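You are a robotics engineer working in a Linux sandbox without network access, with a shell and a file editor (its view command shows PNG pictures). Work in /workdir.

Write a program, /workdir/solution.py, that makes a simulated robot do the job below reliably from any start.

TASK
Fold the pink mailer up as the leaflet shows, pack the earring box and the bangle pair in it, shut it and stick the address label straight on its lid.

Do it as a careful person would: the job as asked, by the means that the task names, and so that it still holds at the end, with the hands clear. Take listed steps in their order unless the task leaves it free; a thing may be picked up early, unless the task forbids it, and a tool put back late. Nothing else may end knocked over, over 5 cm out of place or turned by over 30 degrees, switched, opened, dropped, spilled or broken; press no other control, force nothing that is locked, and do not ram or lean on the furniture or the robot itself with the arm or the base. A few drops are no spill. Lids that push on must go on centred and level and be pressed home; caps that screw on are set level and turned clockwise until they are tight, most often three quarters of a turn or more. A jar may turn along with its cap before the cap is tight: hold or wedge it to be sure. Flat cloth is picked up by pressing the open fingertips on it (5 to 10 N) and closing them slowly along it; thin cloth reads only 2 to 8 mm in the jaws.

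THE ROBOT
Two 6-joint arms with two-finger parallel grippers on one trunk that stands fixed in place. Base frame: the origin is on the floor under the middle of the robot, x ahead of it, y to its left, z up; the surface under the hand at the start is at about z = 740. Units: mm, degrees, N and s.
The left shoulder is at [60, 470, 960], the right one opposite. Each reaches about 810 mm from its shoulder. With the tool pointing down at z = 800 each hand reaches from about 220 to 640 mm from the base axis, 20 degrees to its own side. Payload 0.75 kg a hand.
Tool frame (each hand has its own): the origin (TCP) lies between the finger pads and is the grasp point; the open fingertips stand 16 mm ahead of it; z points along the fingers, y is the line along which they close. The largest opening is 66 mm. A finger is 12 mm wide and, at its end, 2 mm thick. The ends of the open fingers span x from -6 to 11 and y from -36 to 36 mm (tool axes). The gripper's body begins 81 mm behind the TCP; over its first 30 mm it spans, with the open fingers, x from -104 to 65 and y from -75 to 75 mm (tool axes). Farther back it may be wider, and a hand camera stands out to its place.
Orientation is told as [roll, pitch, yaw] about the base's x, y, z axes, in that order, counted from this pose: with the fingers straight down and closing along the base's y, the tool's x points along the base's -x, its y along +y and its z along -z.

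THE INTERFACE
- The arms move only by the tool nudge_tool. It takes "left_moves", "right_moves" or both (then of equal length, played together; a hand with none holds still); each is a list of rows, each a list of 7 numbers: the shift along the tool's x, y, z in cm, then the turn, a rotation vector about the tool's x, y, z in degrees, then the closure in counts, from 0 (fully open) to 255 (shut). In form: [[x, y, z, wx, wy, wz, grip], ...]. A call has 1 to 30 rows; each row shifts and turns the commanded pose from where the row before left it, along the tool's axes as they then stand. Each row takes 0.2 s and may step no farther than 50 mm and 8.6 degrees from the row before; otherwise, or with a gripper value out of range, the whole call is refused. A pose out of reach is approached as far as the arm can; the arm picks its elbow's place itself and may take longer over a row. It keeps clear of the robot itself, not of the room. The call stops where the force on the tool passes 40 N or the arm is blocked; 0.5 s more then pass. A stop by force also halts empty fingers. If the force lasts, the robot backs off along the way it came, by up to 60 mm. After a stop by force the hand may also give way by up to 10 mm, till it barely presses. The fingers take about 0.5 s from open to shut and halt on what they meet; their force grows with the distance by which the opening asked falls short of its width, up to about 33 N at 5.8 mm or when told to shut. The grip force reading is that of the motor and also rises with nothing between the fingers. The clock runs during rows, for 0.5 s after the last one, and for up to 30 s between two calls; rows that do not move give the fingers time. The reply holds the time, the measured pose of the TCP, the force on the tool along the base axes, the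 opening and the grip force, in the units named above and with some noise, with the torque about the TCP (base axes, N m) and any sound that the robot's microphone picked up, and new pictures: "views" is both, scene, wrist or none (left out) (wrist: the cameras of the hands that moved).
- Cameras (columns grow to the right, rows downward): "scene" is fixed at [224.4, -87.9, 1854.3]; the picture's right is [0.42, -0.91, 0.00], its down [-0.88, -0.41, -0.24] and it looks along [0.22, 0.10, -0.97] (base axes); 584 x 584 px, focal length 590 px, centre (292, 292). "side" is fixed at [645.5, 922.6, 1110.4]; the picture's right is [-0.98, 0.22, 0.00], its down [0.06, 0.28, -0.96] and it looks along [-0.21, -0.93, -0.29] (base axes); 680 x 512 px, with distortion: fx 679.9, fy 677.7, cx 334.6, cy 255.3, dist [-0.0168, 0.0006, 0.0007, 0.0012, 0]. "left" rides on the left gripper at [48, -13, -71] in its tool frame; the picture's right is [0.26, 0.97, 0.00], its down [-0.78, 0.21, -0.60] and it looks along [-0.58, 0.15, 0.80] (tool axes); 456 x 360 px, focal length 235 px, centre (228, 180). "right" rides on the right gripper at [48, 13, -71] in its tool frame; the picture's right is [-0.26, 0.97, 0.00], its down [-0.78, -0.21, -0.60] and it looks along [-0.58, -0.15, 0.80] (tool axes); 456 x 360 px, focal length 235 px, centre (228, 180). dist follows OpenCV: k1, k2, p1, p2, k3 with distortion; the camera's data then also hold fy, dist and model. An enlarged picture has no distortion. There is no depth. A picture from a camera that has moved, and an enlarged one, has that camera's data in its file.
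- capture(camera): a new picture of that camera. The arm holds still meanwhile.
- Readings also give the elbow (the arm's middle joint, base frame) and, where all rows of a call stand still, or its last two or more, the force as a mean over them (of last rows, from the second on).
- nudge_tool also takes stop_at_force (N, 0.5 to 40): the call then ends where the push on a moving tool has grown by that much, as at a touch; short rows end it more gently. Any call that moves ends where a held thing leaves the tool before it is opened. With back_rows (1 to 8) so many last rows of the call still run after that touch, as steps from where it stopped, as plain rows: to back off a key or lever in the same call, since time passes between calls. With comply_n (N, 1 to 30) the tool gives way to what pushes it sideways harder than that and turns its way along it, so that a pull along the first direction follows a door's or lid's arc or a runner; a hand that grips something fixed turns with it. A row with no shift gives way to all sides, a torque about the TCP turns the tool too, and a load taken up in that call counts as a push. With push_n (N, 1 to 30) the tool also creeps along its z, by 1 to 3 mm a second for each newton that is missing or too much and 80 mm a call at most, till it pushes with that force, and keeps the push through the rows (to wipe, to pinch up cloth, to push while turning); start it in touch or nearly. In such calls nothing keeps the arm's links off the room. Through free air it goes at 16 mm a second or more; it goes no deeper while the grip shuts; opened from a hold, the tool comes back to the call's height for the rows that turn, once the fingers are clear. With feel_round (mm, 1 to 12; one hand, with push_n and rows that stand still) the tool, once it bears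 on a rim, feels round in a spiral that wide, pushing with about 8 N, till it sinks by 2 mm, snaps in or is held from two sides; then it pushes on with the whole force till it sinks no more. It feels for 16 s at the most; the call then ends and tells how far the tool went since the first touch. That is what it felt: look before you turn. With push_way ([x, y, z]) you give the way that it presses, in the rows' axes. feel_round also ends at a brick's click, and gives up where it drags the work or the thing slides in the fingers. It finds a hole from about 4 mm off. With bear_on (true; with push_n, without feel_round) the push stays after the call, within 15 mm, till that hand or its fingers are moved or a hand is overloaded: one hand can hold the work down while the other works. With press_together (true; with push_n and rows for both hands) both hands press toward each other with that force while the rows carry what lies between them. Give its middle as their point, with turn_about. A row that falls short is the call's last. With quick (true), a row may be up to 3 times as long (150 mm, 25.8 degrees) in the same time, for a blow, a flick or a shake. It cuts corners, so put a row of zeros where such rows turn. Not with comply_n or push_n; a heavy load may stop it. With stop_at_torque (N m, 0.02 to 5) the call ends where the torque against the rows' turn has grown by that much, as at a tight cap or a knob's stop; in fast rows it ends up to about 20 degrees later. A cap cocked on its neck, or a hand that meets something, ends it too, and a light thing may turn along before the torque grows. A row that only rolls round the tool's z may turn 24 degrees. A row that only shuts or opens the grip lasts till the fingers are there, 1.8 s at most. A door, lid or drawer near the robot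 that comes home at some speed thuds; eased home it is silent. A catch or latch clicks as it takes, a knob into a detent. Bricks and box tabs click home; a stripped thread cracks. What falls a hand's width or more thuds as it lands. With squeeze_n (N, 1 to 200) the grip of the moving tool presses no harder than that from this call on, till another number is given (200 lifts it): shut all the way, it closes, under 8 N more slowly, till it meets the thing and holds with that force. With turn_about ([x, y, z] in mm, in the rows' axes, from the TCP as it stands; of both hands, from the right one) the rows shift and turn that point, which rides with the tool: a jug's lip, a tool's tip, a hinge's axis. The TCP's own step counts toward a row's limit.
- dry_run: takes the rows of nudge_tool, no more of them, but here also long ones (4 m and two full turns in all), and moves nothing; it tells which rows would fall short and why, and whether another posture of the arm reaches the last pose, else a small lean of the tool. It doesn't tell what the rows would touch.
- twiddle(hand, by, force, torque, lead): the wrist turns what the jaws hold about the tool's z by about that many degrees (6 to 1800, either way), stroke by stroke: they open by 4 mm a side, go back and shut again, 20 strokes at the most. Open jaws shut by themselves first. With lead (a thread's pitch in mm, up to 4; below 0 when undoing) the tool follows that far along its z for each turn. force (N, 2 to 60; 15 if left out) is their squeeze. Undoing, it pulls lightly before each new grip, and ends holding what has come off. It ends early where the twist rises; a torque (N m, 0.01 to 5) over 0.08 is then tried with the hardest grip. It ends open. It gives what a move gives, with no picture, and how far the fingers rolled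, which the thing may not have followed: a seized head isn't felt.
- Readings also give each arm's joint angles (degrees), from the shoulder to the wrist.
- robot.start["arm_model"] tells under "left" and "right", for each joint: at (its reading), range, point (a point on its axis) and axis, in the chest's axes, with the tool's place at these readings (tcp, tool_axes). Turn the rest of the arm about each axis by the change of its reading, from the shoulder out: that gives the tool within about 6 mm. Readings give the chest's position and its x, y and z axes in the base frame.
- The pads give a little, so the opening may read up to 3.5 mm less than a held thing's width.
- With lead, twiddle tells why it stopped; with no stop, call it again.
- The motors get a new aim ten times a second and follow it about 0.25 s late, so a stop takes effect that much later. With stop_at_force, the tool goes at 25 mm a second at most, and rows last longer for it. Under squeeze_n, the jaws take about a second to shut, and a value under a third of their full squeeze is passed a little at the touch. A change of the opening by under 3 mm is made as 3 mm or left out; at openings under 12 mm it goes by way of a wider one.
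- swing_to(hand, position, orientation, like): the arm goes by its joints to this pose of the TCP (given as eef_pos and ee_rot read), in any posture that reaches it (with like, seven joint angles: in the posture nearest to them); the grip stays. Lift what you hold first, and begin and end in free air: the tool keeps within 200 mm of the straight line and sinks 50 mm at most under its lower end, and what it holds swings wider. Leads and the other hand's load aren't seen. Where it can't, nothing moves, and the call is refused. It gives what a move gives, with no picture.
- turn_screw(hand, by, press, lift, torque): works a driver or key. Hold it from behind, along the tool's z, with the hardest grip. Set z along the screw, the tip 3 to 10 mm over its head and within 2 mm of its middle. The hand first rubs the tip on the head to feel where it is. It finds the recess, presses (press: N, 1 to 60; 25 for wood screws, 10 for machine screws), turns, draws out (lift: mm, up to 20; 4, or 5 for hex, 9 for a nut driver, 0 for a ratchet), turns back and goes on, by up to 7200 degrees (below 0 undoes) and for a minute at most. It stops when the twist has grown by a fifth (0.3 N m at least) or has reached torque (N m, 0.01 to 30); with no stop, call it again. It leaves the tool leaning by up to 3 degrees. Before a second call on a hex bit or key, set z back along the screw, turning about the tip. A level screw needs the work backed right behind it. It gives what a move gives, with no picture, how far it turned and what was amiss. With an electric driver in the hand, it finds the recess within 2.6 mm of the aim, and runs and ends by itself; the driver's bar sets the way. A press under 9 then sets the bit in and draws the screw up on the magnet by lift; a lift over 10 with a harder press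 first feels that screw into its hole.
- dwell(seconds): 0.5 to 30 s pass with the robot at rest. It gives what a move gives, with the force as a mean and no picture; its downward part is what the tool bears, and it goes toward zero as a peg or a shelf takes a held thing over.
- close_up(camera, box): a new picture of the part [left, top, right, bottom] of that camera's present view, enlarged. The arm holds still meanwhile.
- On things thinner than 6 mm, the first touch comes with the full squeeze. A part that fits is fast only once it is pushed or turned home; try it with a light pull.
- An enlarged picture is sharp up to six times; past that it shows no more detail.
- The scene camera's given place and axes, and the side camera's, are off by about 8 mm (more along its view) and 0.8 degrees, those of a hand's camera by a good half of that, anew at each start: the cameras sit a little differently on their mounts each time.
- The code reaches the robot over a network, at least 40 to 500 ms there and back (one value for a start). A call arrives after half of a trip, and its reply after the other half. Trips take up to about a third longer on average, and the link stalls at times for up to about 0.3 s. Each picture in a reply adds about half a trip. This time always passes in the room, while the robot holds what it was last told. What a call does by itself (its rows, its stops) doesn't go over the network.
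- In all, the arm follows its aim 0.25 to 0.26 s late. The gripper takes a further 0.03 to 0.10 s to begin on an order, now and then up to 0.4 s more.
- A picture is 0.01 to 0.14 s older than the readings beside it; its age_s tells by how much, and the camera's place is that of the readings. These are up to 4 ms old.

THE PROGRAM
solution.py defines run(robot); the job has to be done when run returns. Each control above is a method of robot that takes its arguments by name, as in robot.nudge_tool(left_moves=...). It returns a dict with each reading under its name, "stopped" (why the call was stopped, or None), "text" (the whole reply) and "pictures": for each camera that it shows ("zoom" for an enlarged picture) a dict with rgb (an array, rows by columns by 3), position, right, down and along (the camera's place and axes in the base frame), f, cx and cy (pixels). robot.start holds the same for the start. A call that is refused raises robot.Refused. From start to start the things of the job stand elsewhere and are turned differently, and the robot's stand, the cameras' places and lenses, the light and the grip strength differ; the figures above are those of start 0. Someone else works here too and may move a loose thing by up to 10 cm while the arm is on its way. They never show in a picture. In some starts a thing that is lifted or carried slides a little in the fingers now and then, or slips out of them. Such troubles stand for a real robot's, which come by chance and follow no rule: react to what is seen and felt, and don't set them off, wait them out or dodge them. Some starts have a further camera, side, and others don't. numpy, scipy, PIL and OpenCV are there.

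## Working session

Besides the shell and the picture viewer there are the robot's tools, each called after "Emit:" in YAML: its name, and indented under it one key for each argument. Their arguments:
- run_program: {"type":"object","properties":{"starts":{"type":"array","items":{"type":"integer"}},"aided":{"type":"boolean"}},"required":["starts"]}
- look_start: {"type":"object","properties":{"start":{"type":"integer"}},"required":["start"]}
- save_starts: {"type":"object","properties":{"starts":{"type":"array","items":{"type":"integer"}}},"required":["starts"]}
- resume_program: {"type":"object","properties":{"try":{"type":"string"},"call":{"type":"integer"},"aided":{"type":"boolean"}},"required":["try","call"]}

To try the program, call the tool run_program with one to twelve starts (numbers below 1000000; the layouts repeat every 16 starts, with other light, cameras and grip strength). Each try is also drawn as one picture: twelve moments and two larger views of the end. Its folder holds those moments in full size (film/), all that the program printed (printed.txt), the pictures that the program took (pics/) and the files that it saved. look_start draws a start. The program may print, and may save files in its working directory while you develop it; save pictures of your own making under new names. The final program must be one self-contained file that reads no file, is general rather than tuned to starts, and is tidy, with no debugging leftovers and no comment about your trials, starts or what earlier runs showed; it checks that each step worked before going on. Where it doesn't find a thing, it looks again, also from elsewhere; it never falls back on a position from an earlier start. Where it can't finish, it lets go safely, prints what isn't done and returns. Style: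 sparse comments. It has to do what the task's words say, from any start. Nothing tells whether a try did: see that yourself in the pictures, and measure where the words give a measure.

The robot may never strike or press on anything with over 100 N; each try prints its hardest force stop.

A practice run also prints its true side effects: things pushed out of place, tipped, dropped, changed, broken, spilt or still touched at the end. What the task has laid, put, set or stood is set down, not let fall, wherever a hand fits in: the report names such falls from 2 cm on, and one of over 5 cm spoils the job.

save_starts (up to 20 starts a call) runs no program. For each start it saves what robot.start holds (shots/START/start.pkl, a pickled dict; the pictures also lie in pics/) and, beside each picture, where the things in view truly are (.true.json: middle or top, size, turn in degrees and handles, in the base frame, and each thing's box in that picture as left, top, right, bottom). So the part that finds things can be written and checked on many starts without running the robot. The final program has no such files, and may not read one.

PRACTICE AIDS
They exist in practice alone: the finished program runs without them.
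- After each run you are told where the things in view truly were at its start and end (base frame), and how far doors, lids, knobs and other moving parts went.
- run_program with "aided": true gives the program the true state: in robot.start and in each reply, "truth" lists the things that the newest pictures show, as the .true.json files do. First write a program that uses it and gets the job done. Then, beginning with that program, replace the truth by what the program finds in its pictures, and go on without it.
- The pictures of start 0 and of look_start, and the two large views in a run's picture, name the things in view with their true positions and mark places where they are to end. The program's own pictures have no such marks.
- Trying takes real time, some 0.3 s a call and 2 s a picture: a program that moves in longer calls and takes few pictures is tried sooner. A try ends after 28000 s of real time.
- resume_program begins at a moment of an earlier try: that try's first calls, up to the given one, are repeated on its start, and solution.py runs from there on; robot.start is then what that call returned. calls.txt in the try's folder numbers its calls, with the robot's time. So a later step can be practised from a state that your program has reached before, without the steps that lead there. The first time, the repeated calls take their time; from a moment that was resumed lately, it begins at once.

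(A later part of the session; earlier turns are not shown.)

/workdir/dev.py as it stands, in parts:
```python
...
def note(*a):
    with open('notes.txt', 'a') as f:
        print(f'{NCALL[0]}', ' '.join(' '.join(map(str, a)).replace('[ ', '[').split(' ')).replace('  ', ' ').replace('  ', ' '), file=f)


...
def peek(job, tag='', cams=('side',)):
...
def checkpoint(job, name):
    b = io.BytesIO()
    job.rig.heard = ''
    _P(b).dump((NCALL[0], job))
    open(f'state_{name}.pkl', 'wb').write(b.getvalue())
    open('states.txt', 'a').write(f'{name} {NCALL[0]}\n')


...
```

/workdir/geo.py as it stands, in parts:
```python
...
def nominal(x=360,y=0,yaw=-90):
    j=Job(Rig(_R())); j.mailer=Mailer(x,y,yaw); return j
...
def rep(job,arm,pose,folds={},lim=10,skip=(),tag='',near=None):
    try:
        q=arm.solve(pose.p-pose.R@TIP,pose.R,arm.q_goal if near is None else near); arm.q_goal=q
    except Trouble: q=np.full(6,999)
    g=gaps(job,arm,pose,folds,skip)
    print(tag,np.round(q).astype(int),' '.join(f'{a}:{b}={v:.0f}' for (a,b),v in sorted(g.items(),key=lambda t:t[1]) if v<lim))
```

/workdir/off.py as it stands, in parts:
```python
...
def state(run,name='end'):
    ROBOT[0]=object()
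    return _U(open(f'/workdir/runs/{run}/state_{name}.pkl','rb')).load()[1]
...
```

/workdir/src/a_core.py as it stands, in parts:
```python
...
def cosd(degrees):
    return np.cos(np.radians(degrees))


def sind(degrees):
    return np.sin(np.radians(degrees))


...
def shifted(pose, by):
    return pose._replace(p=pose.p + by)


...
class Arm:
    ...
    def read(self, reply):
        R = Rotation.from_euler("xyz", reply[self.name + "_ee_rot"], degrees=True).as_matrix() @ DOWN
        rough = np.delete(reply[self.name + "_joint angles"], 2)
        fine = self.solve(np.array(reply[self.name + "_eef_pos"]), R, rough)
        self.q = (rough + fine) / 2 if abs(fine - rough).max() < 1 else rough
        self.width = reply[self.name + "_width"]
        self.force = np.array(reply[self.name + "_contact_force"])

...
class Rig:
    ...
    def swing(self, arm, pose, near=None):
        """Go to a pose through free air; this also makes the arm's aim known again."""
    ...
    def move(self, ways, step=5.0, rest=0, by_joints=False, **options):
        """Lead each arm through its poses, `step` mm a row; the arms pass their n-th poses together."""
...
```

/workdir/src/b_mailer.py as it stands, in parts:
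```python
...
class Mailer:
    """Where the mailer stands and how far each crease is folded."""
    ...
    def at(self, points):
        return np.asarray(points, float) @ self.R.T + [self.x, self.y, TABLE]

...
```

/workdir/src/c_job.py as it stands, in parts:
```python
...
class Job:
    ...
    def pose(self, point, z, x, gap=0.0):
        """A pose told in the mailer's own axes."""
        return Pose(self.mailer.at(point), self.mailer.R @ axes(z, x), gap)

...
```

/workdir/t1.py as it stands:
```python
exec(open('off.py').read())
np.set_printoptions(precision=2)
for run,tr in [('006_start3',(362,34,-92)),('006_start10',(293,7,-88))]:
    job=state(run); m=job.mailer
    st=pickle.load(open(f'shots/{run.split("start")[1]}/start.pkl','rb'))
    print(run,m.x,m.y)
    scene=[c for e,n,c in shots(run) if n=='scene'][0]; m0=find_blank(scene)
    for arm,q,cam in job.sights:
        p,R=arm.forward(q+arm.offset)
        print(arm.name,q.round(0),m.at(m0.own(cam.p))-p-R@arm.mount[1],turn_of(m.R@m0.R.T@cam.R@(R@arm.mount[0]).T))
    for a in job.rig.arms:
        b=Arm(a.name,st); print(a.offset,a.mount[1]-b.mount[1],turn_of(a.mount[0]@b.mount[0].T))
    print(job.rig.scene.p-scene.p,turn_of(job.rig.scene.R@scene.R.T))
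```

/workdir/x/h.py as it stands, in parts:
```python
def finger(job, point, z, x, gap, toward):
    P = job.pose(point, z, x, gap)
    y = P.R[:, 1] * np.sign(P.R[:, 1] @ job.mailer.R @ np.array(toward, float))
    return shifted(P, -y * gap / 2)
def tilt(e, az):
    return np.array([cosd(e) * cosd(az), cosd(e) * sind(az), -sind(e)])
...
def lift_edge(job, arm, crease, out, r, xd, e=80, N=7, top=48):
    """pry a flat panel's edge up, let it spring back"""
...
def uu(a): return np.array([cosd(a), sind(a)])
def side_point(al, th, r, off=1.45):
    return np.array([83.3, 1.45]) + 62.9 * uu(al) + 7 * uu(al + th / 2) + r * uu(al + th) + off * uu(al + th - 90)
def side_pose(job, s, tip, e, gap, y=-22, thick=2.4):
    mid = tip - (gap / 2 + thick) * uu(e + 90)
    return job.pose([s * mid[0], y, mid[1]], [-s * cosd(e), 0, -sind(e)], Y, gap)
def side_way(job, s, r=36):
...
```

```bash
cd /workdir; cat x/h.py; cat dev.py; cat geo.py; cat off.py; cat build.py; cat show.sh
```

```text
def finger(job, point, z, x, gap, toward):
    P = job.pose(point, z, x, gap)
    y = P.R[:, 1] * np.sign(P.R[:, 1] @ job.mailer.R @ np.array(toward, float))
    return shifted(P, -y * gap / 2)
def tilt(e, az):
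    return np.array([cosd(e) * cosd(az), cosd(e) * sind(az), -sind(e)])
def refind_flat(job, arm):
    cam = job.rig.look(arm); m = job.mailer
    seen, n = locate_hand_camera(cam, m)
    dR = cam.R @ seen.R.T; p = dR @ (m.at([0, 0, 0]) - seen.p) + cam.p
    job.mailer = Mailer(p[0], p[1], m.yaw + turn_of(dR)[2]); note('refound', n, m.own(p), turn_of(dR))
def hold(job, arm, x, y, z_dir, x_dir, force=16, above=60):
    P = lambda z: job.pose([x, y, z], z_dir, x_dir, 0)
    job.rig.move({arm: P(above)}, step=25, by_joints=True)
    job.rig.move({arm: P(9)}, step=12); job.rig.settle(arm)
    job.rig.move({arm: [P(3), arm.pressing(P(3), -force * Z)]}, step=3)
def pry(job, arm, crease, out, r, x_dir, angles=(10, 18, 26, 36, 46), e=75, N=6, P=20):
    """crease: own point on the table under the crease; out: own unit way from the crease to the edge"""
    crease, out = np.array(crease, float), np.array(out, float); rig = job.rig
    z = -out * cosd(e) - Z * sind(e)
    f = lambda d, h: finger(job, crease + out * d + Z * h, z, x_dir, 66, out)
    pr = lambda a, N, T: arm.pressing(f(r * cosd(a), r * sind(a) + .3), job.mailer.R @ (-(out * cosd(a) + Z * sind(a)) * N + (Z * cosd(a) - out * sind(a)) * T))
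    rig.move({arm: f(r + 6, 50)}, step=25, by_joints=True)
    rig.move({arm: f(r + 6, 6)}, step=12); rig.settle(arm)
    rig.move({arm: [f(r + 5, 0), pr(0, N, -1), pr(0, N, -P)]}, step=3); arms_note(job, 'seated')
    rig.move({arm: [pr(a, N, min(a / 6, 2)) for a in angles]}, step=3)
def ear_pose(job, s, end, th, zt, gap, r=30, d=8, xs=1):
    c = np.array([0, end * cosd(th), sind(th)])
    u = -unit(zt - (zt @ c) * c)
    p = np.array([80 * s, 51.5 * end, 1.45]) + r * c + d * u
    return job.pose(p, zt, -end * xs * c, gap)
def drag(job, goal, px=75, e=58, force=4):
    rig = job.rig; m = job.mailer
    py = np.clip(370 - (m.x + goal.x) / 2, -20, 90)
    def tips(M, z, f=0):
        out = {}
        for a in rig.arms:
            P = Pose(M.at([-a.side * px, py, z]), axes(tilt(e, -90 * a.side), -X), 0)
            out[a] = a.pressing(P, -f * Z) if f else P
        return out
    rig.move(tips(m, 60), step=25, by_joints=True)
    rig.move(tips(m, 8), step=12); rig.settle(*rig.arms, within=1.5)
    rig.move(tips(m, 3, force), step=3); arms_note(job, 'down')
    way = [tips(Mailer(m.x + t * (goal.x - m.x), m.y + t * (goal.y - m.y), m.yaw + t * (goal.yaw - m.yaw)), 3, force) for t in (.25, .5, .75, 1)]
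    rig.move({a: [w[a] for w in way] for a in rig.arms}, step=8); job.mailer = goal; arms_note(job, 'dragged')
    rig.move({a: shifted(a.here, 25 * Z) for a in rig.arms}, step=8)
def tipnote(job, arm, crease, out, tag):
    h = arm.here; y = h.R[:, 1] * np.sign(h.R[:, 1] @ job.mailer.R @ out); d = job.mailer.own(h.p + y * h.gap / 2) - crease
    note(tag, f'r {np.hypot(d @ out, d[2]):.1f} ang {atand(d[2], d @ out):.0f} z {d[2]:.1f} side {d @ np.cross(Z, out):.1f} F', np.round(arm.force @ job.mailer.R).astype(int))
def ear_grip(job,s,end,th,beta,psi,gap,r=32,d=14,back=0):
    c=np.array([0,end*cosd(th),sind(th)]); n=np.array([0,-end*sind(th),cosd(th)]); u=s*X*cosd(beta)+n*sind(beta)
    b=u*cosd(psi)+c*sind(psi)
    return job.pose(np.array([80*s,51.5*end,1.45])+r*c+d*u+back*b,-b,-c,gap)
def lift_edge(job, arm, crease, out, r, xd, e=80, N=7, top=48):
    """pry a flat panel's edge up, let it spring back"""
    rig = job.rig; crease, out = np.array(crease, float), np.array(out, float); z = -out * cosd(e) - Z * sind(e)
    f = lambda d, h: finger(job, crease + out * d + Z * h, z, xd, 66, out)
    def pr(a, N, T, d=r): return arm.pressing(f(d * cosd(a), d * sind(a) + .3), job.mailer.R @ (-(out * cosd(a) + Z * sind(a)) * N + (Z * cosd(a) - out * sind(a)) * T))
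    tn = lambda t: tipnote(job, arm, crease, out, t)
    rig.move({arm: f(r + 5, 50)}, step=25, by_joints=True)
    rig.move({arm: f(r + 5, 6)}, step=12); rig.settle(arm)
    rig.move({arm: [f(r + 5, 0), pr(0, 0, -6, r + 5), pr(0, N + 3, -6)]}, step=3); tn('slid')
    rig.move({arm: [pr(a, N, min(a / 6, 2.5)) for a in np.linspace(0, top, 6)[1:]]}, step=3); tn('pried')
    return f
def front_grip(job,s,th,gap,e=47,r=32,d=14,back=0):
    c=np.array([0,-cosd(th),sind(th)]); b=np.array([s*cosd(e),0,sind(e)]); u=unit(b-c*(b@c))
    return job.pose(np.array([80*s,-51.5,1.45])+r*c+d*u+back*b,-b,c,gap)
def ear_push(job,s,end,beta,e,az,r=36,z=14,off=0):
    u=np.array([s*cosd(beta),-end*sind(beta),0]); n=np.array([s*sind(beta),end*cosd(beta),0])
    zt=np.array([-s*cosd(e)*cosd(az),cosd(e)*sind(az),-sind(e)]); R=axes(zt,Y)
    return job.pose(np.array([80*s,51.5*end,z])+r*u+(off+1.45+5*abs(n@R[:,0])+2.4*abs(n@R[:,1]))*n,zt,Y,0)
def fold_ear(job,arm,end,top=142,e=47,az=0,look=()):
    s=-arm.side; rig=job.rig
    ep=lambda b,**k: ear_push(job,s,end,b,e,az*min(1,max(b,0)/110),**k)
    start=ep(-12,off=16)
    rig.move({arm:shifted(start,-55*start.R[:,2])},step=25,by_joints=True)
    rig.move({arm:start},step=14)
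    rig.move({arm:[ep(b) for b in np.linspace(5,top,8)]},step=7)
    rig.call('dwell',seconds=3); peek(job,f'ear {end} pushed',look)
    rig.move({arm:[ep(b) for b in np.linspace(top,75,5)[1:]]+[shifted(ep(75),-55*ep(75).R[:,2])]},step=12); peek(job,'free',look)
def retruth(job, dy):
    m = TRUTH['pink mailer']; yaw = m['yaw']
    job.mailer = Mailer(m['centre'][0] - dy[0], m['centre'][1] - dy[1], job.mailer.yaw)
def uu(a): return np.array([cosd(a), sind(a)])
def side_point(al, th, r, off=1.45):
    return np.array([83.3, 1.45]) + 62.9 * uu(al) + 7 * uu(al + th / 2) + r * uu(al + th) + off * uu(al + th - 90)
def side_pose(job, s, tip, e, gap, y=-22, thick=2.4):
    mid = tip - (gap / 2 + thick) * uu(e + 90)
    return job.pose([s * mid[0], y, mid[1]], [-s * cosd(e), 0, -sind(e)], Y, gap)
def side_way(job, s, r=36):
    W = []
    for al, th in [(0, 25), (0, 45), (4, 65), (15, 80)]:
        W.append((al, th, side_pose(job, s, side_point(al, th, 60) - (60 - r) * uu(97), 70, 0)))
    for al, th, e, gap in [(35, 80, 70, 0), (55, 80, 70, 15), (72, 80, 68, 45), (85, 85, 66, 58)]:
        W.append((al, th, side_pose(job, s, side_point(al, th, r), e, gap)))
    for th, e in [(95, 66), (112, 70), (130, 77), (148, 84), (165, 90)]:
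        tip = side_point(90, th, r); gap = (85.5 - tip[0]) / sind(e)
        W.append((90, th, side_pose(job, s, tip, e, gap, thick=0)))
    return W


# ================= development layer
import pickle, io, base64, zlib, sys, traceback, time
np.set_printoptions(precision=1, suppress=True, linewidth=200)
LOG = []
NCALL = [0]
TRUTH = {}
SEEN = {}
_call = Rig.call


def _logged(self, name, **k):
    NCALL[0] += 1
    try:
        r = _call(self, name, **k)
    except Exception as e:
        LOG.append(dict(n=NCALL[0], name=name, refused=str(e)))
        raise
    e = dict(n=NCALL[0], name=name, args=k, reply={a: b for a, b in r.items() if a != 'pictures'},
             here={a.name: tuple(a.here) for a in self.arms}, goal={a.name: tuple(a.goal) for a in self.arms},
             q={a.name: a.q.copy() for a in self.arms}, qc={a.name: a.solve(*a.aim, a.q) for a in self.arms}, cams={})
    for c, pic in (r.get('pictures') or {}).items():
        cam = Camera.of(pic)
        if c in ('left', 'right'):
            cam = getattr(self, c).camera(pic)
        elif c == 'scene' or k.get('camera') == 'scene':
            cam = cam._replace(R=self.scene.R, p=self.scene.p)
        e['cams'][c] = tuple(cam._replace(rgb=None))
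    tr = r.get('truth')
    if tr and r.get('pictures'):
        for t in (tr['things'] if isinstance(tr, dict) else tr):
            TRUTH[t['name']] = dict(t, n=NCALL[0])
    LOG.append(e)
    return r


Rig.call = _logged
SHORT = {'front wall': 'F', 'back wall': 'B', 'lid': 'lid', 'tuck flap': 'tuck'}
for _s in ('left', 'right'):
    for _a, _b in [('outer wall', 'o'), ('wall top', 't'), ('inner wall', 'i'), ('front ear', 'fe'), ('back ear', 'be'), ('lid wing', 'w')]:
        SHORT[f'{_s} {_a}'] = _s[0].upper() + _b


def note(*a):
    with open('notes.txt', 'a') as f:
        print(f'{NCALL[0]}', ' '.join(' '.join(map(str, a)).replace('[ ', '[').split(' ')).replace('  ', ' ').replace('  ', ' '), file=f)


def arms_note(job, tag=''):
    out = []
    for a in job.rig.arms:
        if job.mailer is not None and norm(job.mailer.own(a.here.p)) < 330 and norm(a.here.p - SEEN.get(a.name, 0)) + abs(a.width - SEEN.get(a.name + 'w', 0)) > 0.7:
            SEEN[a.name], SEEN[a.name + 'w'] = a.here.p, a.width
            out.append(f'{a.name[0].upper()} {job.mailer.own(a.here.p)} miss {a.miss @ job.mailer.R} w {a.width} F {np.round(a.force @ job.mailer.R).astype(int)}')
    snd = [l for l in LOG[-1].get('reply', {}).get('text', '').split('\n') if l and not l.startswith(('left_', 'right_', 'chest', 't:')) and 'joints allow' not in l] if LOG else ''
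    note(tag, ' | '.join(out), snd or '')


def peek(job, tag='', cams=('side',)):
    n0 = NCALL[0]
    arms_note(job, tag)
    for c in cams:
        if c == 'side':
            cam = Camera.of(job.side_pic)
            px = cam.project(job.mailer.at([0, 20, 50]))
            h = 170 * cam.f / norm(cam.p - job.mailer.at([0, 0, 0]))
            x0, y0 = np.clip(px[0] - 1.2 * h, 0, 680 - 2.4 * h), np.clip(px[1] - .9 * h, 0, 512 - 1.8 * h)
            job.rig.call('close_up', camera='side', box=[int(x0), int(y0), int(x0 + 2.4 * h), int(y0 + 1.8 * h)])
        elif not isinstance(c, str):
            job.rig.overview(job.mailer.at(c))
        elif c == 'scene':
            job.rig.overview(job.mailer.at([[-220, -120, 0], [220, -120, 0], [-150, 200, 0], [150, 200, 0]]))
        else:
            job.rig.call('capture', camera=c)
    s = ' '.join(f"{SHORT.get(k[12:], k[12:])}={v['now']:.0f}" for k, v in sorted(TRUTH.items()) if v['n'] > n0 and 'now' in v and abs(v['now']) >= 1)
    m = TRUTH.get('pink mailer')
    note('   truth:', s, '|', m and m['n'] > n0 and f"{job.mailer.own(m['centre'])} {wrap(m['yaw'] - job.mailer.yaw):.0f} {m.get('tilt')}")


class _P(pickle.Pickler):
    def persistent_id(self, o):
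        if isinstance(o, type) and globals().get(o.__name__) is o and o.__module__ == Job.__module__:
            return 'c:' + o.__name__
        if o is ROBOT[0]:
            return 'robot'
        if isinstance(o, np.ndarray) and o.ndim == 3 and o.dtype == np.uint8 and o.size > 1e5:
            return 'img:%d,%d,%d' % o.shape


class _U(pickle.Unpickler):
    def persistent_load(self, i):
        if i == 'robot':
            return ROBOT[0]
        if i.startswith('img:'):
            return np.zeros([int(v) for v in i[4:].split(',')], np.uint8)
        return globals()[i[2:]]


ROBOT = [None]


def checkpoint(job, name):
    b = io.BytesIO()
    job.rig.heard = ''
    _P(b).dump((NCALL[0], job))
    open(f'state_{name}.pkl', 'wb').write(b.getvalue())
    open('states.txt', 'a').write(f'{name} {NCALL[0]}\n')


def run(robot):
    ROBOT[0] = robot
    try:
        if STATE:
            NCALL[0], job = _U(io.BytesIO(zlib.decompress(base64.b64decode(STATE)))).load()
        else:
            job = Job(Rig(robot))
            job.side_pic = robot.start['pictures'].get('side')
        try:
            experiment(job)
        finally:
            checkpoint(job, 'end')
    except Exception:
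        note(traceback.format_exc())
        print(traceback.format_exc()[-600:])
    finally:
        pickle.dump(LOG, open('log.pkl', 'wb'))


def _hexa(a, b, step=9):
    """surface points of the solid between two rectangles (x0,x1,y0,y1,z)"""
    a, b = np.array(a, float), np.array(b, float); out = []
    n = int(abs(a[4] - b[4]) / step) + 2
    for k, t in enumerate(np.linspace(0, 1, n)):
        x0, x1, y0, y1, z = a + t * (b - a)
        xs, ys = np.linspace(x0, x1, int(abs(x1 - x0) / step) + 2), np.linspace(y0, y1, int(abs(y1 - y0) / step) + 2)
        out += [(x, y, z) for i, x in enumerate(xs) for j, y in enumerate(ys) if k in (0, n - 1) or i in (0, len(xs) - 1) or j in (0, len(ys) - 1)]
    return np.array(out)


_FINGER = np.vstack([_hexa((-1.5, 8.5, 0, 2.4, 16), (-28, 22, 4.5, 27, -43), 5), _hexa((-28, 22, 4.5, 27, -43), (-20, 20, 5, 27, -81))])
_BODY = {s: dict(rail=_hexa((-38, 38, -75, 75, -81), (-38, 38, -75, 75, -112)), body=_hexa((-35, 35, -40, 40, -112), (-30, 30, -30, 30, -225), 14),
                 d405=np.vstack([_hexa((-108, -66, -22, 22, -81), (-116, -70, -22, 22, -130)), _hexa((-66, -30, -15, 15, -105), (-66, -30, -15, 15, -150))]),
                 cam=_hexa((42, 65, -13 * s - 12, -13 * s + 12, -64), (42, 65, -13 * s - 12, -13 * s + 12, -92))) for s in (1, -1)}


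def hand_parts(arm, pose):
    f = _FINGER + [0, pose.gap / 2, 0]
    parts = dict(_BODY[arm.side], fingers=np.vstack([f, f * [1, -1, 1]]))
    return {k: (v - TIP) @ pose.R.T + pose.p for k, v in parts.items()}


def clearance(job, poses):
    from scipy.spatial import cKDTree
    P = {a: hand_parts(a, p) for a, p in poses.items()}
    out = {}
    for a, parts in P.items():
        body = np.vstack([v for k, v in parts.items() if k != 'fingers'])
        out['table ' + a.name] = body[:, 2].min() - TABLE
        out['plate ' + a.name] = np.maximum(body[:, 0] - 178, body[:, 2] - 834).min()
    A, B = [np.vstack(list(p.values())) for p in P.values()]
    out['hands'] = cKDTree(A).query(B)[0].min()
    return out


_play = Rig.play


def _checked(self, tracks, **k):
    worst = {}
    n = max(map(len, tracks.values()))
    for i in list(range(0, n, 3)) + [n - 1]:
        poses = {a: a.pose_at(*tracks[a][min(i, len(tracks[a]) - 1)]) if a in tracks and norm(a.miss) < 5 else a.here for a in self.arms}
        for key, v in clearance(None, poses).items():
            worst[key] = min(worst.get(key, 1e9), v)
    bad = {k: round(v) for k, v in worst.items() if v < (20 if k == 'hands' else 8)}
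    if bad:
        note('  TIGHT', bad)
    return _play(self, tracks, **k)


if 'CHECK' in globals():
    Rig.play = _checked
from off import *
from off import _hexa
exec(open('/workdir/x/h.py').read())
from scipy.ndimage import distance_transform_edt as edt
import itertools
_S=pickle.load(open('/workdir/shots/3/start.pkl','rb'))
class _R: start=_S
def nominal(x=360,y=0,yaw=-90):
    j=Job(Rig(_R())); j.mailer=Mailer(x,y,yaw); return j
FIELD={}
for k,(_,_,_,o) in PANELS.items():
    c=np.zeros((700,800),np.uint8); cv2.fillPoly(c,[np.int32(np.round((o+[400,270])*16))],1,shift=4); FIELD[k]=edt(1-c)-edt(c)
F3=np.vstack([_hexa((-1.5, 8.5, 0, 2.4, 16), (-28, 22, 4.5, 27, -43), 3), _hexa((-28, 22, 4.5, 27, -43), (-20, 20, 5, 27, -81),4)])
def _fine(s):
    return dict(rail=_hexa((-38, 38, -75, 75, -81), (-38, 38, -75, 75, -112),5), body=_hexa((-35, 35, -40, 40, -112), (-30, 30, -30, 30, -225), 8),
      d405=np.vstack([_hexa((-108, -66, -22, 22, -81), (-116, -70, -22, 22, -130),5), _hexa((-66, -30, -15, 15, -105), (-66, -30, -15, 15, -150),5)]),
      cam=_hexa((42, 65, -13 * s - 12, -13 * s + 12, -64), (42, 65, -13 * s - 12, -13 * s + 12, -92),4))
B3={s:_fine(s) for s in (1,-1)}
def parts(arm,pose):
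    f=F3+[0,pose.gap/2,0]; f=np.vstack([f,f*[1,-1,1]])
    P=dict(B3[arm.side],tip=f[f[:,2]>0],fing=f[f[:,2]<=0])
    return {k:(v-TIP)@pose.R.T+pose.p for k,v in P.items()}
def nm(k): return k if isinstance(k,str) else ('R' if k[1]>0 else 'L')+''.join(w[0] for w in k[0].split())
def gaps(job,arm,pose,folds={},skip=()):
    m=job.mailer; M=Mailer(m.x,m.y,m.yaw,folds); fr=M.frames(); out={}
    for part,v in parts(arm,pose).items():
        if part!='tip': out[part,'table']=v[:,2].min()-TABLE
        out[part,'plate']=np.maximum(v[:,0]-178,v[:,2]-834).min()
        for k in PANELS:
            R,p=fr[k]; u=(v-p)@R
            j=np.clip(np.round(u[:,0]+400).astype(int),0,799); i=np.clip(np.round(u[:,1]+270).astype(int),0,699)
            d2=FIELD[k][i,j]; dz=abs(u[:,2]-1.45)-1.45
            d=np.hypot(np.maximum(d2,0),np.maximum(dz,0)).min()
            near=(d2<0)&(dz<1.2)
            if near.any() and (u[d2<0,2].min()<0) and (u[d2<0,2].max()>2.9): d=d2[near].min()
            out[part,nm(k)]=d
    return {k:v for k,v in out.items() if k not in skip and k[0] not in skip and k[1] not in skip}
def rep(job,arm,pose,folds={},lim=10,skip=(),tag='',near=None):
    try:
        q=arm.solve(pose.p-pose.R@TIP,pose.R,arm.q_goal if near is None else near); arm.q_goal=q
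    except Trouble: q=np.full(6,999)
    g=gaps(job,arm,pose,folds,skip)
    print(tag,np.round(q).astype(int),' '.join(f'{a}:{b}={v:.0f}' for (a,b),v in sorted(g.items(),key=lambda t:t[1]) if v<lim))
import glob,json
exec(''.join(open(f).read() for f in sorted(glob.glob('/workdir/src/[a-y]_*.py')))+open('/workdir/dev.py').read())
from PIL import Image
def state(run,name='end'):
    ROBOT[0]=object()
    return _U(open(f'/workdir/runs/{run}/state_{name}.pkl','rb')).load()[1]
def log(run): return pickle.load(open(f'/workdir/runs/{run}/log.pkl','rb'))
def shots(run):
    """(log entry, camera name, Camera with rgb) for the pictures that the program took"""
    L=log(run); files=sorted(f for f in glob.glob(f'/workdir/runs/{run}/pics/*.png') if '/000_' not in f)
    out=[(e,c,Camera(*v)) for e in L if 'cams' in e for c,v in e['cams'].items()]
    files=files[len(files)-len(out):]
    return [(e,c,cam._replace(rgb=np.array(Image.open(f).convert('RGB')))) for (e,c,cam),f in zip(out,files)]
def save(name,rgb): Image.fromarray(np.uint8(np.clip(np.nan_to_num(rgb),0,255))).save(name)
"""build.py EXPERIMENT.py [RUN_DIR STATE] | build.py final"""
import sys,glob,base64,zlib
src=''.join(open(f).read() for f in sorted(glob.glob('src/[a-y]_*.py')))
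if sys.argv[1]=='final':
    out=src+open('src/z_main.py').read()
else:
    st=''
    if len(sys.argv)>2:
        st=base64.b64encode(zlib.compress(open(f'runs/{sys.argv[2]}/state_{sys.argv[3]}.pkl','rb').read())).decode()
        print([l.strip() for l in open(f'runs/{sys.argv[2]}/states.txt') if l.split()[0]==sys.argv[3]])
    out=src+'\nCHECK=1\n'+open('dev.py').read()+f'\nSTATE="{st}"\n'+open(sys.argv[1]).read()
compile(out,'solution.py','exec')
open('solution.py','w').write(out)
#!/bin/bash
# show.sh RUN [COLS SIZE PATTERN]
cut -c1-260 runs/$1/notes.txt | sed 's/\["right joints allow[^"]*"\]//; s/\["left joints allow[^"]*"\]//; s/np.float64//; s/array//'
python3 mont.py a.png ${2:-3} ${3:-500} $(ls runs/$1/pics/*.png | grep -v /000_ | grep -E "${4:-.}")
```

```bash
cd /workdir; cat x/e13.py; echo ----; cat x/e14.py; echo ----; cat x/e15.py; echo; cat runs/026_start3/states.txt runs/027_start3/states.txt; cat lay.py; ls runs/027_start3/pics | tail -5
```

```text
def experiment(job):
    rig=job.rig; L,R=job.left,job.right
    eg=lambda th,beta,psi,gap,**k: ear_grip(job,1,1,th,beta,psi,gap,**k)
    rig.move({R:eg(0,45,0,0),L:shifted(L.here,8*Z)},rest=2)
    hold(job,L,-165,0,tilt(60,0),-Y,force=12,above=12)
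    rig.move({R:[eg(*k,0) for k in [(15,42,10),(30,35,20),(45,25,27),(60,16,30),(75,8,30),(90,0,30),(105,-8,30),(120,-15,30),(135,-24,27),(150,-33,22),(165,-42,15)]]},step=9)
    rig.call('dwell',seconds=3); peek(job,'165',('side','scene'))
    rig.move({R:[eg(*k,0) for k in [(150,-33,22),(135,-24,27),(120,-15,30),(105,-8,30),(92,0,30)]]},step=13)
    rig.move({R:[eg(92,0,30,16),eg(92,0,30,16,back=90)]},step=14); peek(job,'free',('side',))
    rig.swing(R,job.pose([160,-40,150],tilt(60,180),-Y,0),np.array([30,20,90,0,60,60]))
    rig.move({L:shifted(L.here,40*Z)},step=10)
    m=job.mailer; drag(job,Mailer(m.x+18,m.y-15,m.yaw),px=115)
    rig.move({R:job.pose([150,-30,120],tilt(60,180),-Y,66),L:job.pose([-150,-30,120],tilt(60,0),-Y,66)},step=25,by_joints=True); refind_flat(job,R);  peek(job,'moved',('scene','left'))
    checkpoint(job,'moved')
    hold(job,L,-95,10,tilt(50,10),-Y,force=20)
    r=62.7; f=lift_edge(job,R,[25,-51.5,0],-Y,r,-X,e=84); peek(job,'pried',('right',))
    rig.move({R:[f(r*cosd(48)+10,r*sind(48)),f(r+8,30),f(r+6,3)]},step=6); peek(job,'down',('right',))
    checkpoint(job,'pried')
----
def experiment(job):
    rig=job.rig; L,R=job.left,job.right
    hold(job,L,-145,0,tilt(60,0),-Y,force=18)
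    r=46.9; f=lift_edge(job,R,[80,-78,0],X,r,-Y,e=75,N=6)
    rig.move({R:[f(r*cosd(48)+12,r*sind(48)),f(r+14,28)]},step=8)
    zt=tilt(47,180); f=lambda x,z,g: finger(job,[x,-83.5,z],zt,-Y,g,X)
    rig.move({R:[f(138,20,30),f(130,4,30)]},step=10); rig.settle(R); peek(job,'low',('right',))
    g=lambda th,gap,**k: front_grip(job,1,th,gap,**k)
    rig.move({R:[f(113,3,30),f(108,10,26),g(0,12,d=32),g(0,8,d=15)]},step=5)
    rig.move({R:g(0,0)},rest=2); arms_note(job,'pinched')
    checkpoint(job,'pinched')
    def pr(th):
        return R.pressing(g(th,0),job.mailer.R@np.array([0,sind(th),cosd(th)])*np.clip((th-100)/10,0,5))
    rig.move({R:[pr(t) for t in np.linspace(0,168,12)[1:]]},step=10)
    rig.call('dwell',seconds=3); peek(job,'168',('scene',))
    rig.move({R:[g(t,0) for t in np.linspace(168,92,6)[1:]]},step=14)
    rig.move({R:[g(92,16),g(92,16,back=90)]},step=14); peek(job,'free',('scene',))
    checkpoint(job,'walls')
    fold_ear(job,R,1,az=25,look=('scene',)); fold_ear(job,R,-1,look=('scene',))
    peek(job,'end',('right',))
----
def experiment(job):
    rig=job.rig; L,R=job.left,job.right
    m=job.mailer; job.mailer=Mailer(*m.at([-2.5,4.5,0])[:2],m.yaw)
    hold(job,R,125,0,tilt(62,180),-Y,force=18)
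    rig.move({L:shifted(L.here,60*Z)},step=12)
    s=-1
    for end,az,box in ((1,25,[[-100,40,30],[-20,70,30]]),(-1,0,[[-100,-40,30],[-20,-70,30]])):
        ep=lambda b,**k: ear_push(job,s,end,b,50,az*min(1,max(b,0)/110),**k)
        start=ep(-12,off=10)
        rig.move({L:shifted(start,-55*start.R[:,2])},step=25,by_joints=True)
        rig.move({L:start},step=14); peek(job,'start',(box,))
        now=0
        for b in (45,90,120,140,158):
            rig.move({L:[ep(v) for v in np.linspace(now,b,4)[1:]]},step=7); now=b; peek(job,b,(box,))
        rig.call('dwell',seconds=4); peek(job,'held',(box,))
        rig.move({L:[ep(b) for b in np.linspace(now,80,5)[1:]]},step=12); peek(job,'back',(box,))
        rig.move({L:shifted(ep(80),-55*ep(80).R[:,2])},step=12)
    peek(job,'end',('scene','left'))

pinched 116
walls 123
end 138
end 183
from off import *
import collections
LAY={}
for s in range(16):
    T={}
    for f in glob.glob(f'shots/{s}/pics/*.true.json'):
        for t in json.load(open(f))['things']: T[t['name']]=t
    LAY[s]=T
if __name__=='__main__':
    print(collections.Counter(k for T in LAY.values() for k in T if not k.startswith('pink')))
    W=np.full((4*210,4*300,3),255,np.uint8)
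    for s,T in LAY.items():
        ox,oy=(s%4)*300+150,(s//4)*210+205
        px=lambda P:np.int32([(ox-p[1]/4,oy-(p[0]-50)/3.6/1.11) for p in P])
        m=T['pink mailer']; M=Mailer(m['centre'][0],m['centre'][1],m['yaw'])
        for *_,o in PANELS.values(): cv2.polylines(W,[px(M.at(np.c_[o,0*o[:,0]]))],True,(230,60,150))
        for k,t in T.items():
            if 'size' in t and 'centre' in t and not k.startswith('pink'):
                B=Mailer(*t['centre'][:2],t['yaw']); a,b=t['size'][0]/2,t['size'][1]/2
                cv2.polylines(W,[px(B.at([[a,b,0],[-a,b,0],[-a,-b,0],[a,-b,0]]))],True,(0,0,0))
        cv2.line(W,tuple(px([(177,550)])[0]),tuple(px([(177,-550)])[0]),(0,0,255)); cv2.line(W,tuple(px([(177,0)])[0]),tuple(px([(700,0)])[0]),(200,200,200))
        cv2.putText(W,str(s),(ox-140,oy-180),0,.5,(0,0,0))
        print(s,*[f"{k[:7]} {T[k]['centre'][0]:.0f},{T[k]['centre'][1]:.0f},{T[k]['yaw']:.0f} |" for k in ('pink mailer','order board','earring box','bangle pair','address label') if k in T])
    save('a.png',W)
223_zoom.png
225_zoom.json
225_zoom.png
226_left.json
226_left.png
```

View /workdir/start0/pics/000_scene.png

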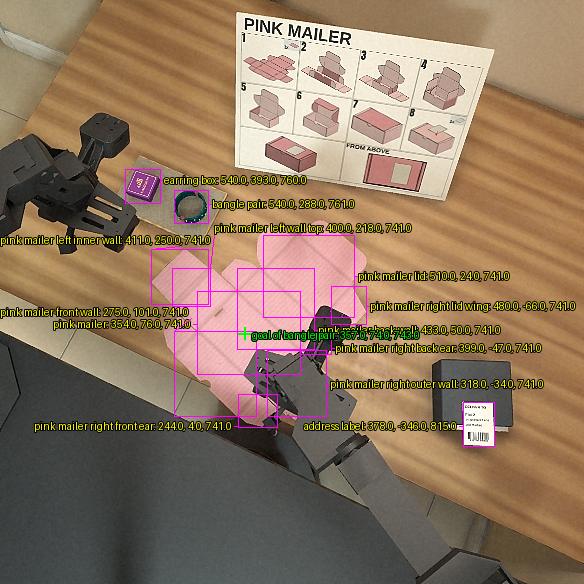

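```bash
cd /workdir; cat > x/e16.py <<'E'
def experiment(job):
    rig=job.rig; L,R=job.left,job.right
    m=job.mailer; job.mailer=Mailer(*m.at([-2.5,4.5,0])[:2],m.yaw); note(m.x,m.y,m.yaw,R.q)
    s=1
    r=62; f=lift_edge(job,R,[150,-22,0],X,r,Y,e=75,N=6,top=60); peek(job,'pried',('left',))
    rig.move({R:[f(r*cosd(60)+14,r*sind(60)-4),f(r+10,45),f(r+16,55)]},step=9); peek(job,'free',('left',))
    W=side_way(job,s)
    P=W[0][2]
    rig.move({R:[shifted(P,job.mailer.R@[14,0,55]),shifted(P,job.mailer.R@[12,0,2])]},step=10); peek(job,'behind',('left',))
    checkpoint(job,'behind')
    for al,th,P in W:
        rig.move({R:P},step=6); peek(job,(al,th),('left',))
    checkpoint(job,'rolled')
    rig.move({R:job.pose([80.5,-22,30],-Z,Y,0)},step=4,rest=3); peek(job,'squeezed',('left','right','scene'))
    rig.move({R:[job.pose([80.5,-22,30],-Z,Y,30),job.pose([80.5,-22,110],-Z,Y,30)]},step=10); peek(job,'end',('left','scene'))
E
cat > /tmp/t.py <<'E'
from geo import *
job=state('026_start3'); m=job.mailer; print(m.x,m.y,m.yaw,job.right.q)
R=job.right
for al,th,P in side_way(job,1): rep(job,R,P,{'front':80,'back':80,('front ear',1):90,('back ear',1):90,('outer',1):al,('top',1):th/2,('inner',1):th/2},lim=3,tag=(al,th))
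rep(job,R,job.pose([80.5,-22,30],-Z,Y,0),lim=-9)
rep(job,R,finger(job,[217,-22,0],tilt(75,180),Y,66,X),lim=-9)
E
PYTHONPATH=. python3 /tmp/t.py; cat x/h.py x/e16.py > x/_.py; python3 build.py x/_.py 026_start3 end
```

```text
['end 138']Traceback (most recent call last):
  File "/tmp/t.py", line 1, in <module>
    from geo import *
  File "/workdir/geo.py", line 1, in <module>
    from off import *
  File "/workdir/off.py", line 2, in <module>
    exec(''.join(open(f).read() for f in sorted(glob.glob('/workdir/src/[a-y]_*.py')))+open('/workdir/dev.py').read())
    ~~~~^^^^^^^^^^^^^^^^^^^^^^^^^^^^^^^^^^^^^^^^^^^^^^^^^^^^^^^^^^^^^^^^^^^^^^^^^^^^^^^^^^^^^^^^^^^^^^^^^^^^^^^^^^^^^^
  File "<string>", line 4, in <module>
ModuleNotFoundError: No module named 'cv2'
```

```bash
cd /workdir; echo $PYTHONPATH; cp /tmp/t.py t1.py; python3 t1.py
```

```text
366.16530307468815 24.045024848072075 -92.21670185762818 [ 37.3  26.  120.8  89.8  30.4 141.5]
(0, 25) [  38   26  123 -138  -23    2] fing:Ri=2
(0, 45) [  39   24  121 -144  -26   10] fing:Ri=3
(4, 65) [  42   23  118 -150  -29   19] fing:Ri=2
(15, 80) [  45   23  112 -155  -33   27] tip:Ri=1 fing:Ri=2
(35, 80) [  47   23  107 -158  -37   33] tip:Ri=0
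(55, 80) [  49   25  102 -160  -39   37] tip:Ri=0
(72, 80) [  50   26  102 -157  -36   35] tip:Ri=0
(85, 85) [  50   29  101 -153  -34   32] tip:Ri=0
(90, 95) [  51   31   98 -154  -34   34] tip:Ri=0 tip:Ro=1
(90, 112) [  52   33   95 -161  -37   40] tip:Ri=-25 tip:Ro=-24
(90, 130) [  54   36   89 -170  -44   49] tip:Ro=-28 tip:Ri=-25
(90, 148) [  55   39   84 -176  -52   55] tip:Ro=-32 tip:Ri=-25
(90, 165) [  56   42   79 -180  -59   59] tip:Ro=-31 tip:Ri=-28 fing:Ro=2
 [  56   42   80 -180  -58   58] 
 [  43   28  116 -157  -28   26] 
```

```bash
cd /workdir; python3 - <<'E'
s=open('x/h.py').read()
a=s.index('def side_pose'); 
s=s[:a]+'''def side_pose(job, s, tip, e, gap, y=-22, thick=2.4, lean=22):
    mid = tip - (gap / 2 + thick) * uu(e + 90)
    z = np.array([-s * cosd(e), 0, -sind(e)]) * cosd(lean) + Y * sind(lean)
    return job.pose([s * mid[0], y, mid[1]], z, -Y, gap)
def side_way(job, s, r=36, **k):
    W = []
    for al, th in [(0, 25), (0, 45), (4, 65), (15, 80)]:
        W.append((al, th, side_pose(job, s, side_point(al, th, 60) - (60 - r) * uu(97), 70, 0, **k)))
    for al, th, e, gap in [(35, 80, 70, 0), (55, 80, 70, 15), (72, 80, 68, 45), (85, 85, 66, 58)]:
        W.append((al, th, side_pose(job, s, side_point(al, th, r), e, gap, **k)))
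    for th, e in [(95, 66), (112, 70), (130, 77), (148, 84), (165, 90)]:
        tip = side_point(90, th, r); gap = (85.5 - tip[0]) / sind(e)
        W.append((90, th, side_pose(job, s, tip, e, gap, thick=0, **k)))
    return W
'''
open('x/h.py','w').write(s)
E
cat > t1.py <<'E'
from geo import *
for y0,s in ((24,1),(-130,1),(-130,-1),(80,1)):
  job=nominal(366,y0); R=job.right if s>0 else job.left; R.q_goal=np.array([40,30,100,0,50,40.]); print('y0',y0,s)
  for al,th,P in side_way(job,s)[::2]: rep(job,R,P,{'front':80,'back':85,('front ear',s):90,('back ear',s):90,('outer',s):al,('top',s):th/2,('inner',s):th/2},lim=20,skip=('tip','fing'),tag=(al,th))
E
python3 t1.py
```

```text
y0 24 1
(0, 25) [ 46  25 133  23  -7  26] 
(4, 65) [ 50  20 127 -51   6 104] 
(35, 80) [ 55  20 117 -26  17  83] 
(72, 80) [ 58  23 112 -26  17  85] 
(90, 95) [ 59  28 107 -30  15  91] 
(90, 130) [ 62  33 100 -29  29  87] 
(90, 165) [ 64  38  91 -28  45  83] d405:lid=19 d405:tuck=19 d405:Rw=19
y0 -130 1
(0, 25) [ 16  19 150 -38 -19  59] 
(4, 65) [ 24   9 148 -56 -10  86] 
(35, 80) [ 35   5 141  26   5  13] 
(72, 80) [ 40   7 138  20   4  24] 
(90, 95) [ 43  13 135 -52  -1 100] 
(90, 130) [ 48  17 130 -43  12  91] 
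(90, 165) [ 52  21 124 -41  27  88] d405:lid=19 d405:tuck=19 d405:Rw=19
y0 -130 -1
(0, 25) [ 57  33 114 -56  10 115] 
(4, 65) [ 60  30 107 -32  18  92] 
(35, 80) [ 63  33  93 -23  29  85] 
(72, 80) [ 64  37  86 -22  30  85] 
(90, 95) [ 66  42  80 -22  29  87] 
(90, 130) [ 67  48  69 -22  44  83] 
(90, 165) [ 69  56  54 -23  63  78] d405:lid=19 d405:tuck=19 d405:Lw=19
y0 80 1
(0, 25) [ 52  28 123  86  -6 -31] 
(4, 65) [ 56  25 117 141 -12 -84] 
(35, 80) [ 60  26 105 155 -23 -95] 
(72, 80) [ 62  30  99 156 -24 -94] 
(90, 95) [ 63  35  94 154 -22 -91] 
(90, 130) [ 65  40  85 155 -36 -95] 
(90, 165) [ 66  46  74 155 -53 -99] d405:lid=19 d405:tuck=19 d405:Rw=19
```

```bash
cd /workdir; python3 - <<'E'
s=open('x/h.py').read()
s=s.replace("thick=2.4, lean=22)","thick=2.4, lean=0)").replace("return job.pose([s * mid[0], y, mid[1]], z, -Y, gap)","return job.pose([s * mid[0], y, mid[1]], z, Y, gap)").replace("[(95, 66), (112, 70), (130, 77), (148, 84), (165, 90)]","[(95, 66), (112, 68), (130, 72), (148, 77), (165, 80)]")
open('x/h.py','w').write(s)
s=open('x/e16.py').read()
s=s.replace("    s=1\n","    s=1; rig.move({R:job.pose([200,-60,130],tilt(60,180),-Y,66)},step=25,by_joints=True); rig.swing(R,job.pose([230,-30,130],tilt(70,180),Y,66),np.array([38,26,123,-138,-23,2]))\n").replace("-Z,Y,","tilt(80,180),Y,")
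open('x/e16.py','w').write(s)
E
cat > t1.py <<'E'
from geo import *
for y0,s in ((24,1),(-130,1),(-130,-1)):
  job=nominal(366,y0); R=job.right if s>0 else job.left; R.q_goal=np.array([38,26,123,-138,-23,2.]); print('y0',y0,s)
  for al,th,P in side_way(job,s)[::2]: rep(job,R,P,{'front':80,'back':85,('front ear',s):90,('back ear',s):90,('outer',s):al,('top',s):th/2,('inner',s):th/2},lim=20,skip=('tip','fing'),tag=(al,th))
E
python3 t1.py;  cat x/h.py x/e16.py > x/_.py; python3 build.py x/_.py 026_start3 end
```

```text
y0 24 1
(0, 25) [  36   27  121 -140  -25    1] 
(4, 65) [  41   23  116 -150  -31   16] 
(35, 80) [  46   24  106 -157  -38   30] 
(72, 80) [  49   27  101 -156  -38   32] 
(90, 95) [  51   32   97 -153  -35   31] 
(90, 130) [  52   35   93 -162  -39   39] cam:Rw=20
(90, 165) [  54   38   89 -172  -46   48] cam:Rw=19
y0 -130 1
(0, 25) [  11   21  135 -134  -28  -31] 
(4, 65) [  17   14  133 -142  -32  -15] 
(35, 80) [  27   11  128 -149  -36    2] 
(72, 80) [  31   13  125 -146  -35    4] 
(90, 95) [  34   18  123 -140  -32    1] 
(90, 130) [  36   21  121 -151  -31   12] cam:Rw=20
(90, 165) [  39   23  118 -166  -34   28] cam:Rw=19
y0 -130 -1
(0, 25) [  48   35  103 -152  -29   25] 
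(4, 65) [  51   34   96 -159  -36   35] 
(35, 80) [  55   37   82 -164  -46   45] 
(72, 80) [  57   41   75 -164  -47   47] 
(90, 95) [  58   46   69 -162  -45   48] 
(90, 130) [  59   50   63 -168  -51   53] cam:Lw=20
(90, 165) [  60   55   55 -174  -62   58] cam:Lw=19
['end 138']
```

Emit:
resume_program:
  try: "026_start3"
  call: 138
  aided: true

```text
start 3: the program ran to its end; ended at 303 s after 47 calls; force stops 0; side effects: mailer left side is still touched; mailer left roll is still touched; picture: runs/028_start3/film.png
truly, at the start (base frame, mm): pink mailer middle [362.0, 34.0, 741.0], turned -92.0 degrees; earring box middle [585.0, 383.0, 760.0], turned -49.0 degrees; pink mailer inside top [366.0, 33.0, 743.0], turned -92.0 degrees; bangle pair middle [499.0, 322.0, 761.0], turned -55.0 degrees; address label middle [447.0, -332.0, 815.0], turned -85.0 degrees; pink mailer left inner wall middle [369.0, 217.0, 741.0], turned to -0.0 degrees (shut 90.0, open 0.0); pink mailer left wall top middle [368.0, 183.0, 741.0], turned to -0.0 degrees (shut 90.0, open 0.0); pink mailer left outer wall middle [366.0, 148.0, 741.0], turned to -0.0 degrees (shut 90.0, open 0.0); pink mailer left front ear middle [284.0, 139.0, 741.0], turned to -0.0 degrees (shut 90.0, open 0.0); pink mailer left back ear middle [447.0, 133.0, 741.0], turned to 0.0 degrees (shut 90.0, open 0.0); pink mailer left lid wing middle [530.0, 122.0, 741.0], turned to 0.0 degrees (shut 90.0, open 0.0); pink mailer front wall middle [279.0, 37.0, 741.0], turned to 0.0 degrees (shut 90.0, open 0.0); pink mailer right front ear middle [277.0, -66.0, 741.0], turned to -0.0 degrees (shut 90.0, open 0.0); pink mailer back wall middle [445.0, 30.0, 741.0], turned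 to -0.0 degrees (shut 90.0, open 0.0); order board middle [540.0, 351.0, 745.0], turned -55.0 degrees; pink mailer right outer wall middle [358.0, -81.0, 741.0], turned to -0.0 degrees (shut 90.0, open 0.0)
truly, at the end (base frame, mm): pink mailer middle [379.0, 27.0, 742.0], turned -91.0 degrees; earring box middle [585.0, 383.0, 760.0], turned -49.0 degrees; pink mailer inside top [383.0, 27.0, 743.0], turned -91.0 degrees; bangle pair middle [499.0, 322.0, 761.0], turned -55.0 degrees; address label middle [447.0, -332.0, 815.0], turned -85.0 degrees; pink mailer left wall top middle [382.0, 177.0, 741.0], turned to 1.8 degrees (shut 90.0, open 0.0); pink mailer left inner wall middle [382.0, 211.0, 743.0], turned to 0.1 degrees (shut 90.0, open 0.0); pink mailer left outer wall middle [381.0, 142.0, 741.0], turned to -0.1 degrees (shut 90.0, open 0.0); pink mailer left back ear middle [442.0, 128.0, 770.0], turned to -8.7 degrees (shut 90.0, open 0.0); pink mailer left front ear middle [319.0, 131.0, 770.0], turned to -10.7 degrees (shut 90.0, open 0.0); pink mailer right front ear middle [341.0, -58.0, 775.0], turned to 75.2 degrees (shut 90.0, open 0.0); pink mailer right lid wing middle [452.0, -69.0, 852.0], turned to -0.0 degrees (shut 90.0, open 0.0); pink mailer right back ear middle [413.0, -59.0, 775.0], turned to 74.4 degrees (shut 90.0, open 0.0); pink mailer front wall middle [321.0, 28.0, 772.0], turned to 78.2 degrees (shut 90.0, open 0.0); pink mailer right outer wall middle [376.0, -88.0, 742.0], turned to 0.3 degrees (shut 90.0, open 0.0); pink mailer lid middle [454.0, 26.0, 852.0], turned to 0.3 degrees (shut 90.0, open 0.0)
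truly, parts that move: pink mailer left inner wall turns from 90 (shut) to 0 (open) degrees: -0 at the start, -0 to 0.1 on the way, 0.1 at the end; pink mailer left wall top turns from 90 (shut) to 0 (open) degrees: -0 at the start, -0 to 8.3 on the way, 1.8 at the end; pink mailer left outer wall turns from 90 (shut) to 0 (open) degrees: -0 at the start, -11 to 4.3 on the way, -0.1 at the end; pink mailer left front ear turns from 90 (shut) to 0 (open) degrees: -0 at the start, -10.8 to -0 on the way, -10.7 at the end; pink mailer left back ear turns from 90 (shut) to 0 (open) degrees: 0 at the start, -8.7 to 0 on the way, -8.7 at the end; pink mailer left lid wing turns from 90 (shut) to 0 (open) degrees: 0 at the start, 0 to 1.2 on the way, 1.2 at the end; pink mailer front wall turns from 90 (shut) to 0 (open) degrees: 0 at the start, 0 to 79.6 on the way, 78.2 at the end; pink mailer right front ear turns from 90 (shut) to 0 (open) degrees: -0 at the start, -0 to 88.7 on the way, 75.2 at the end
```

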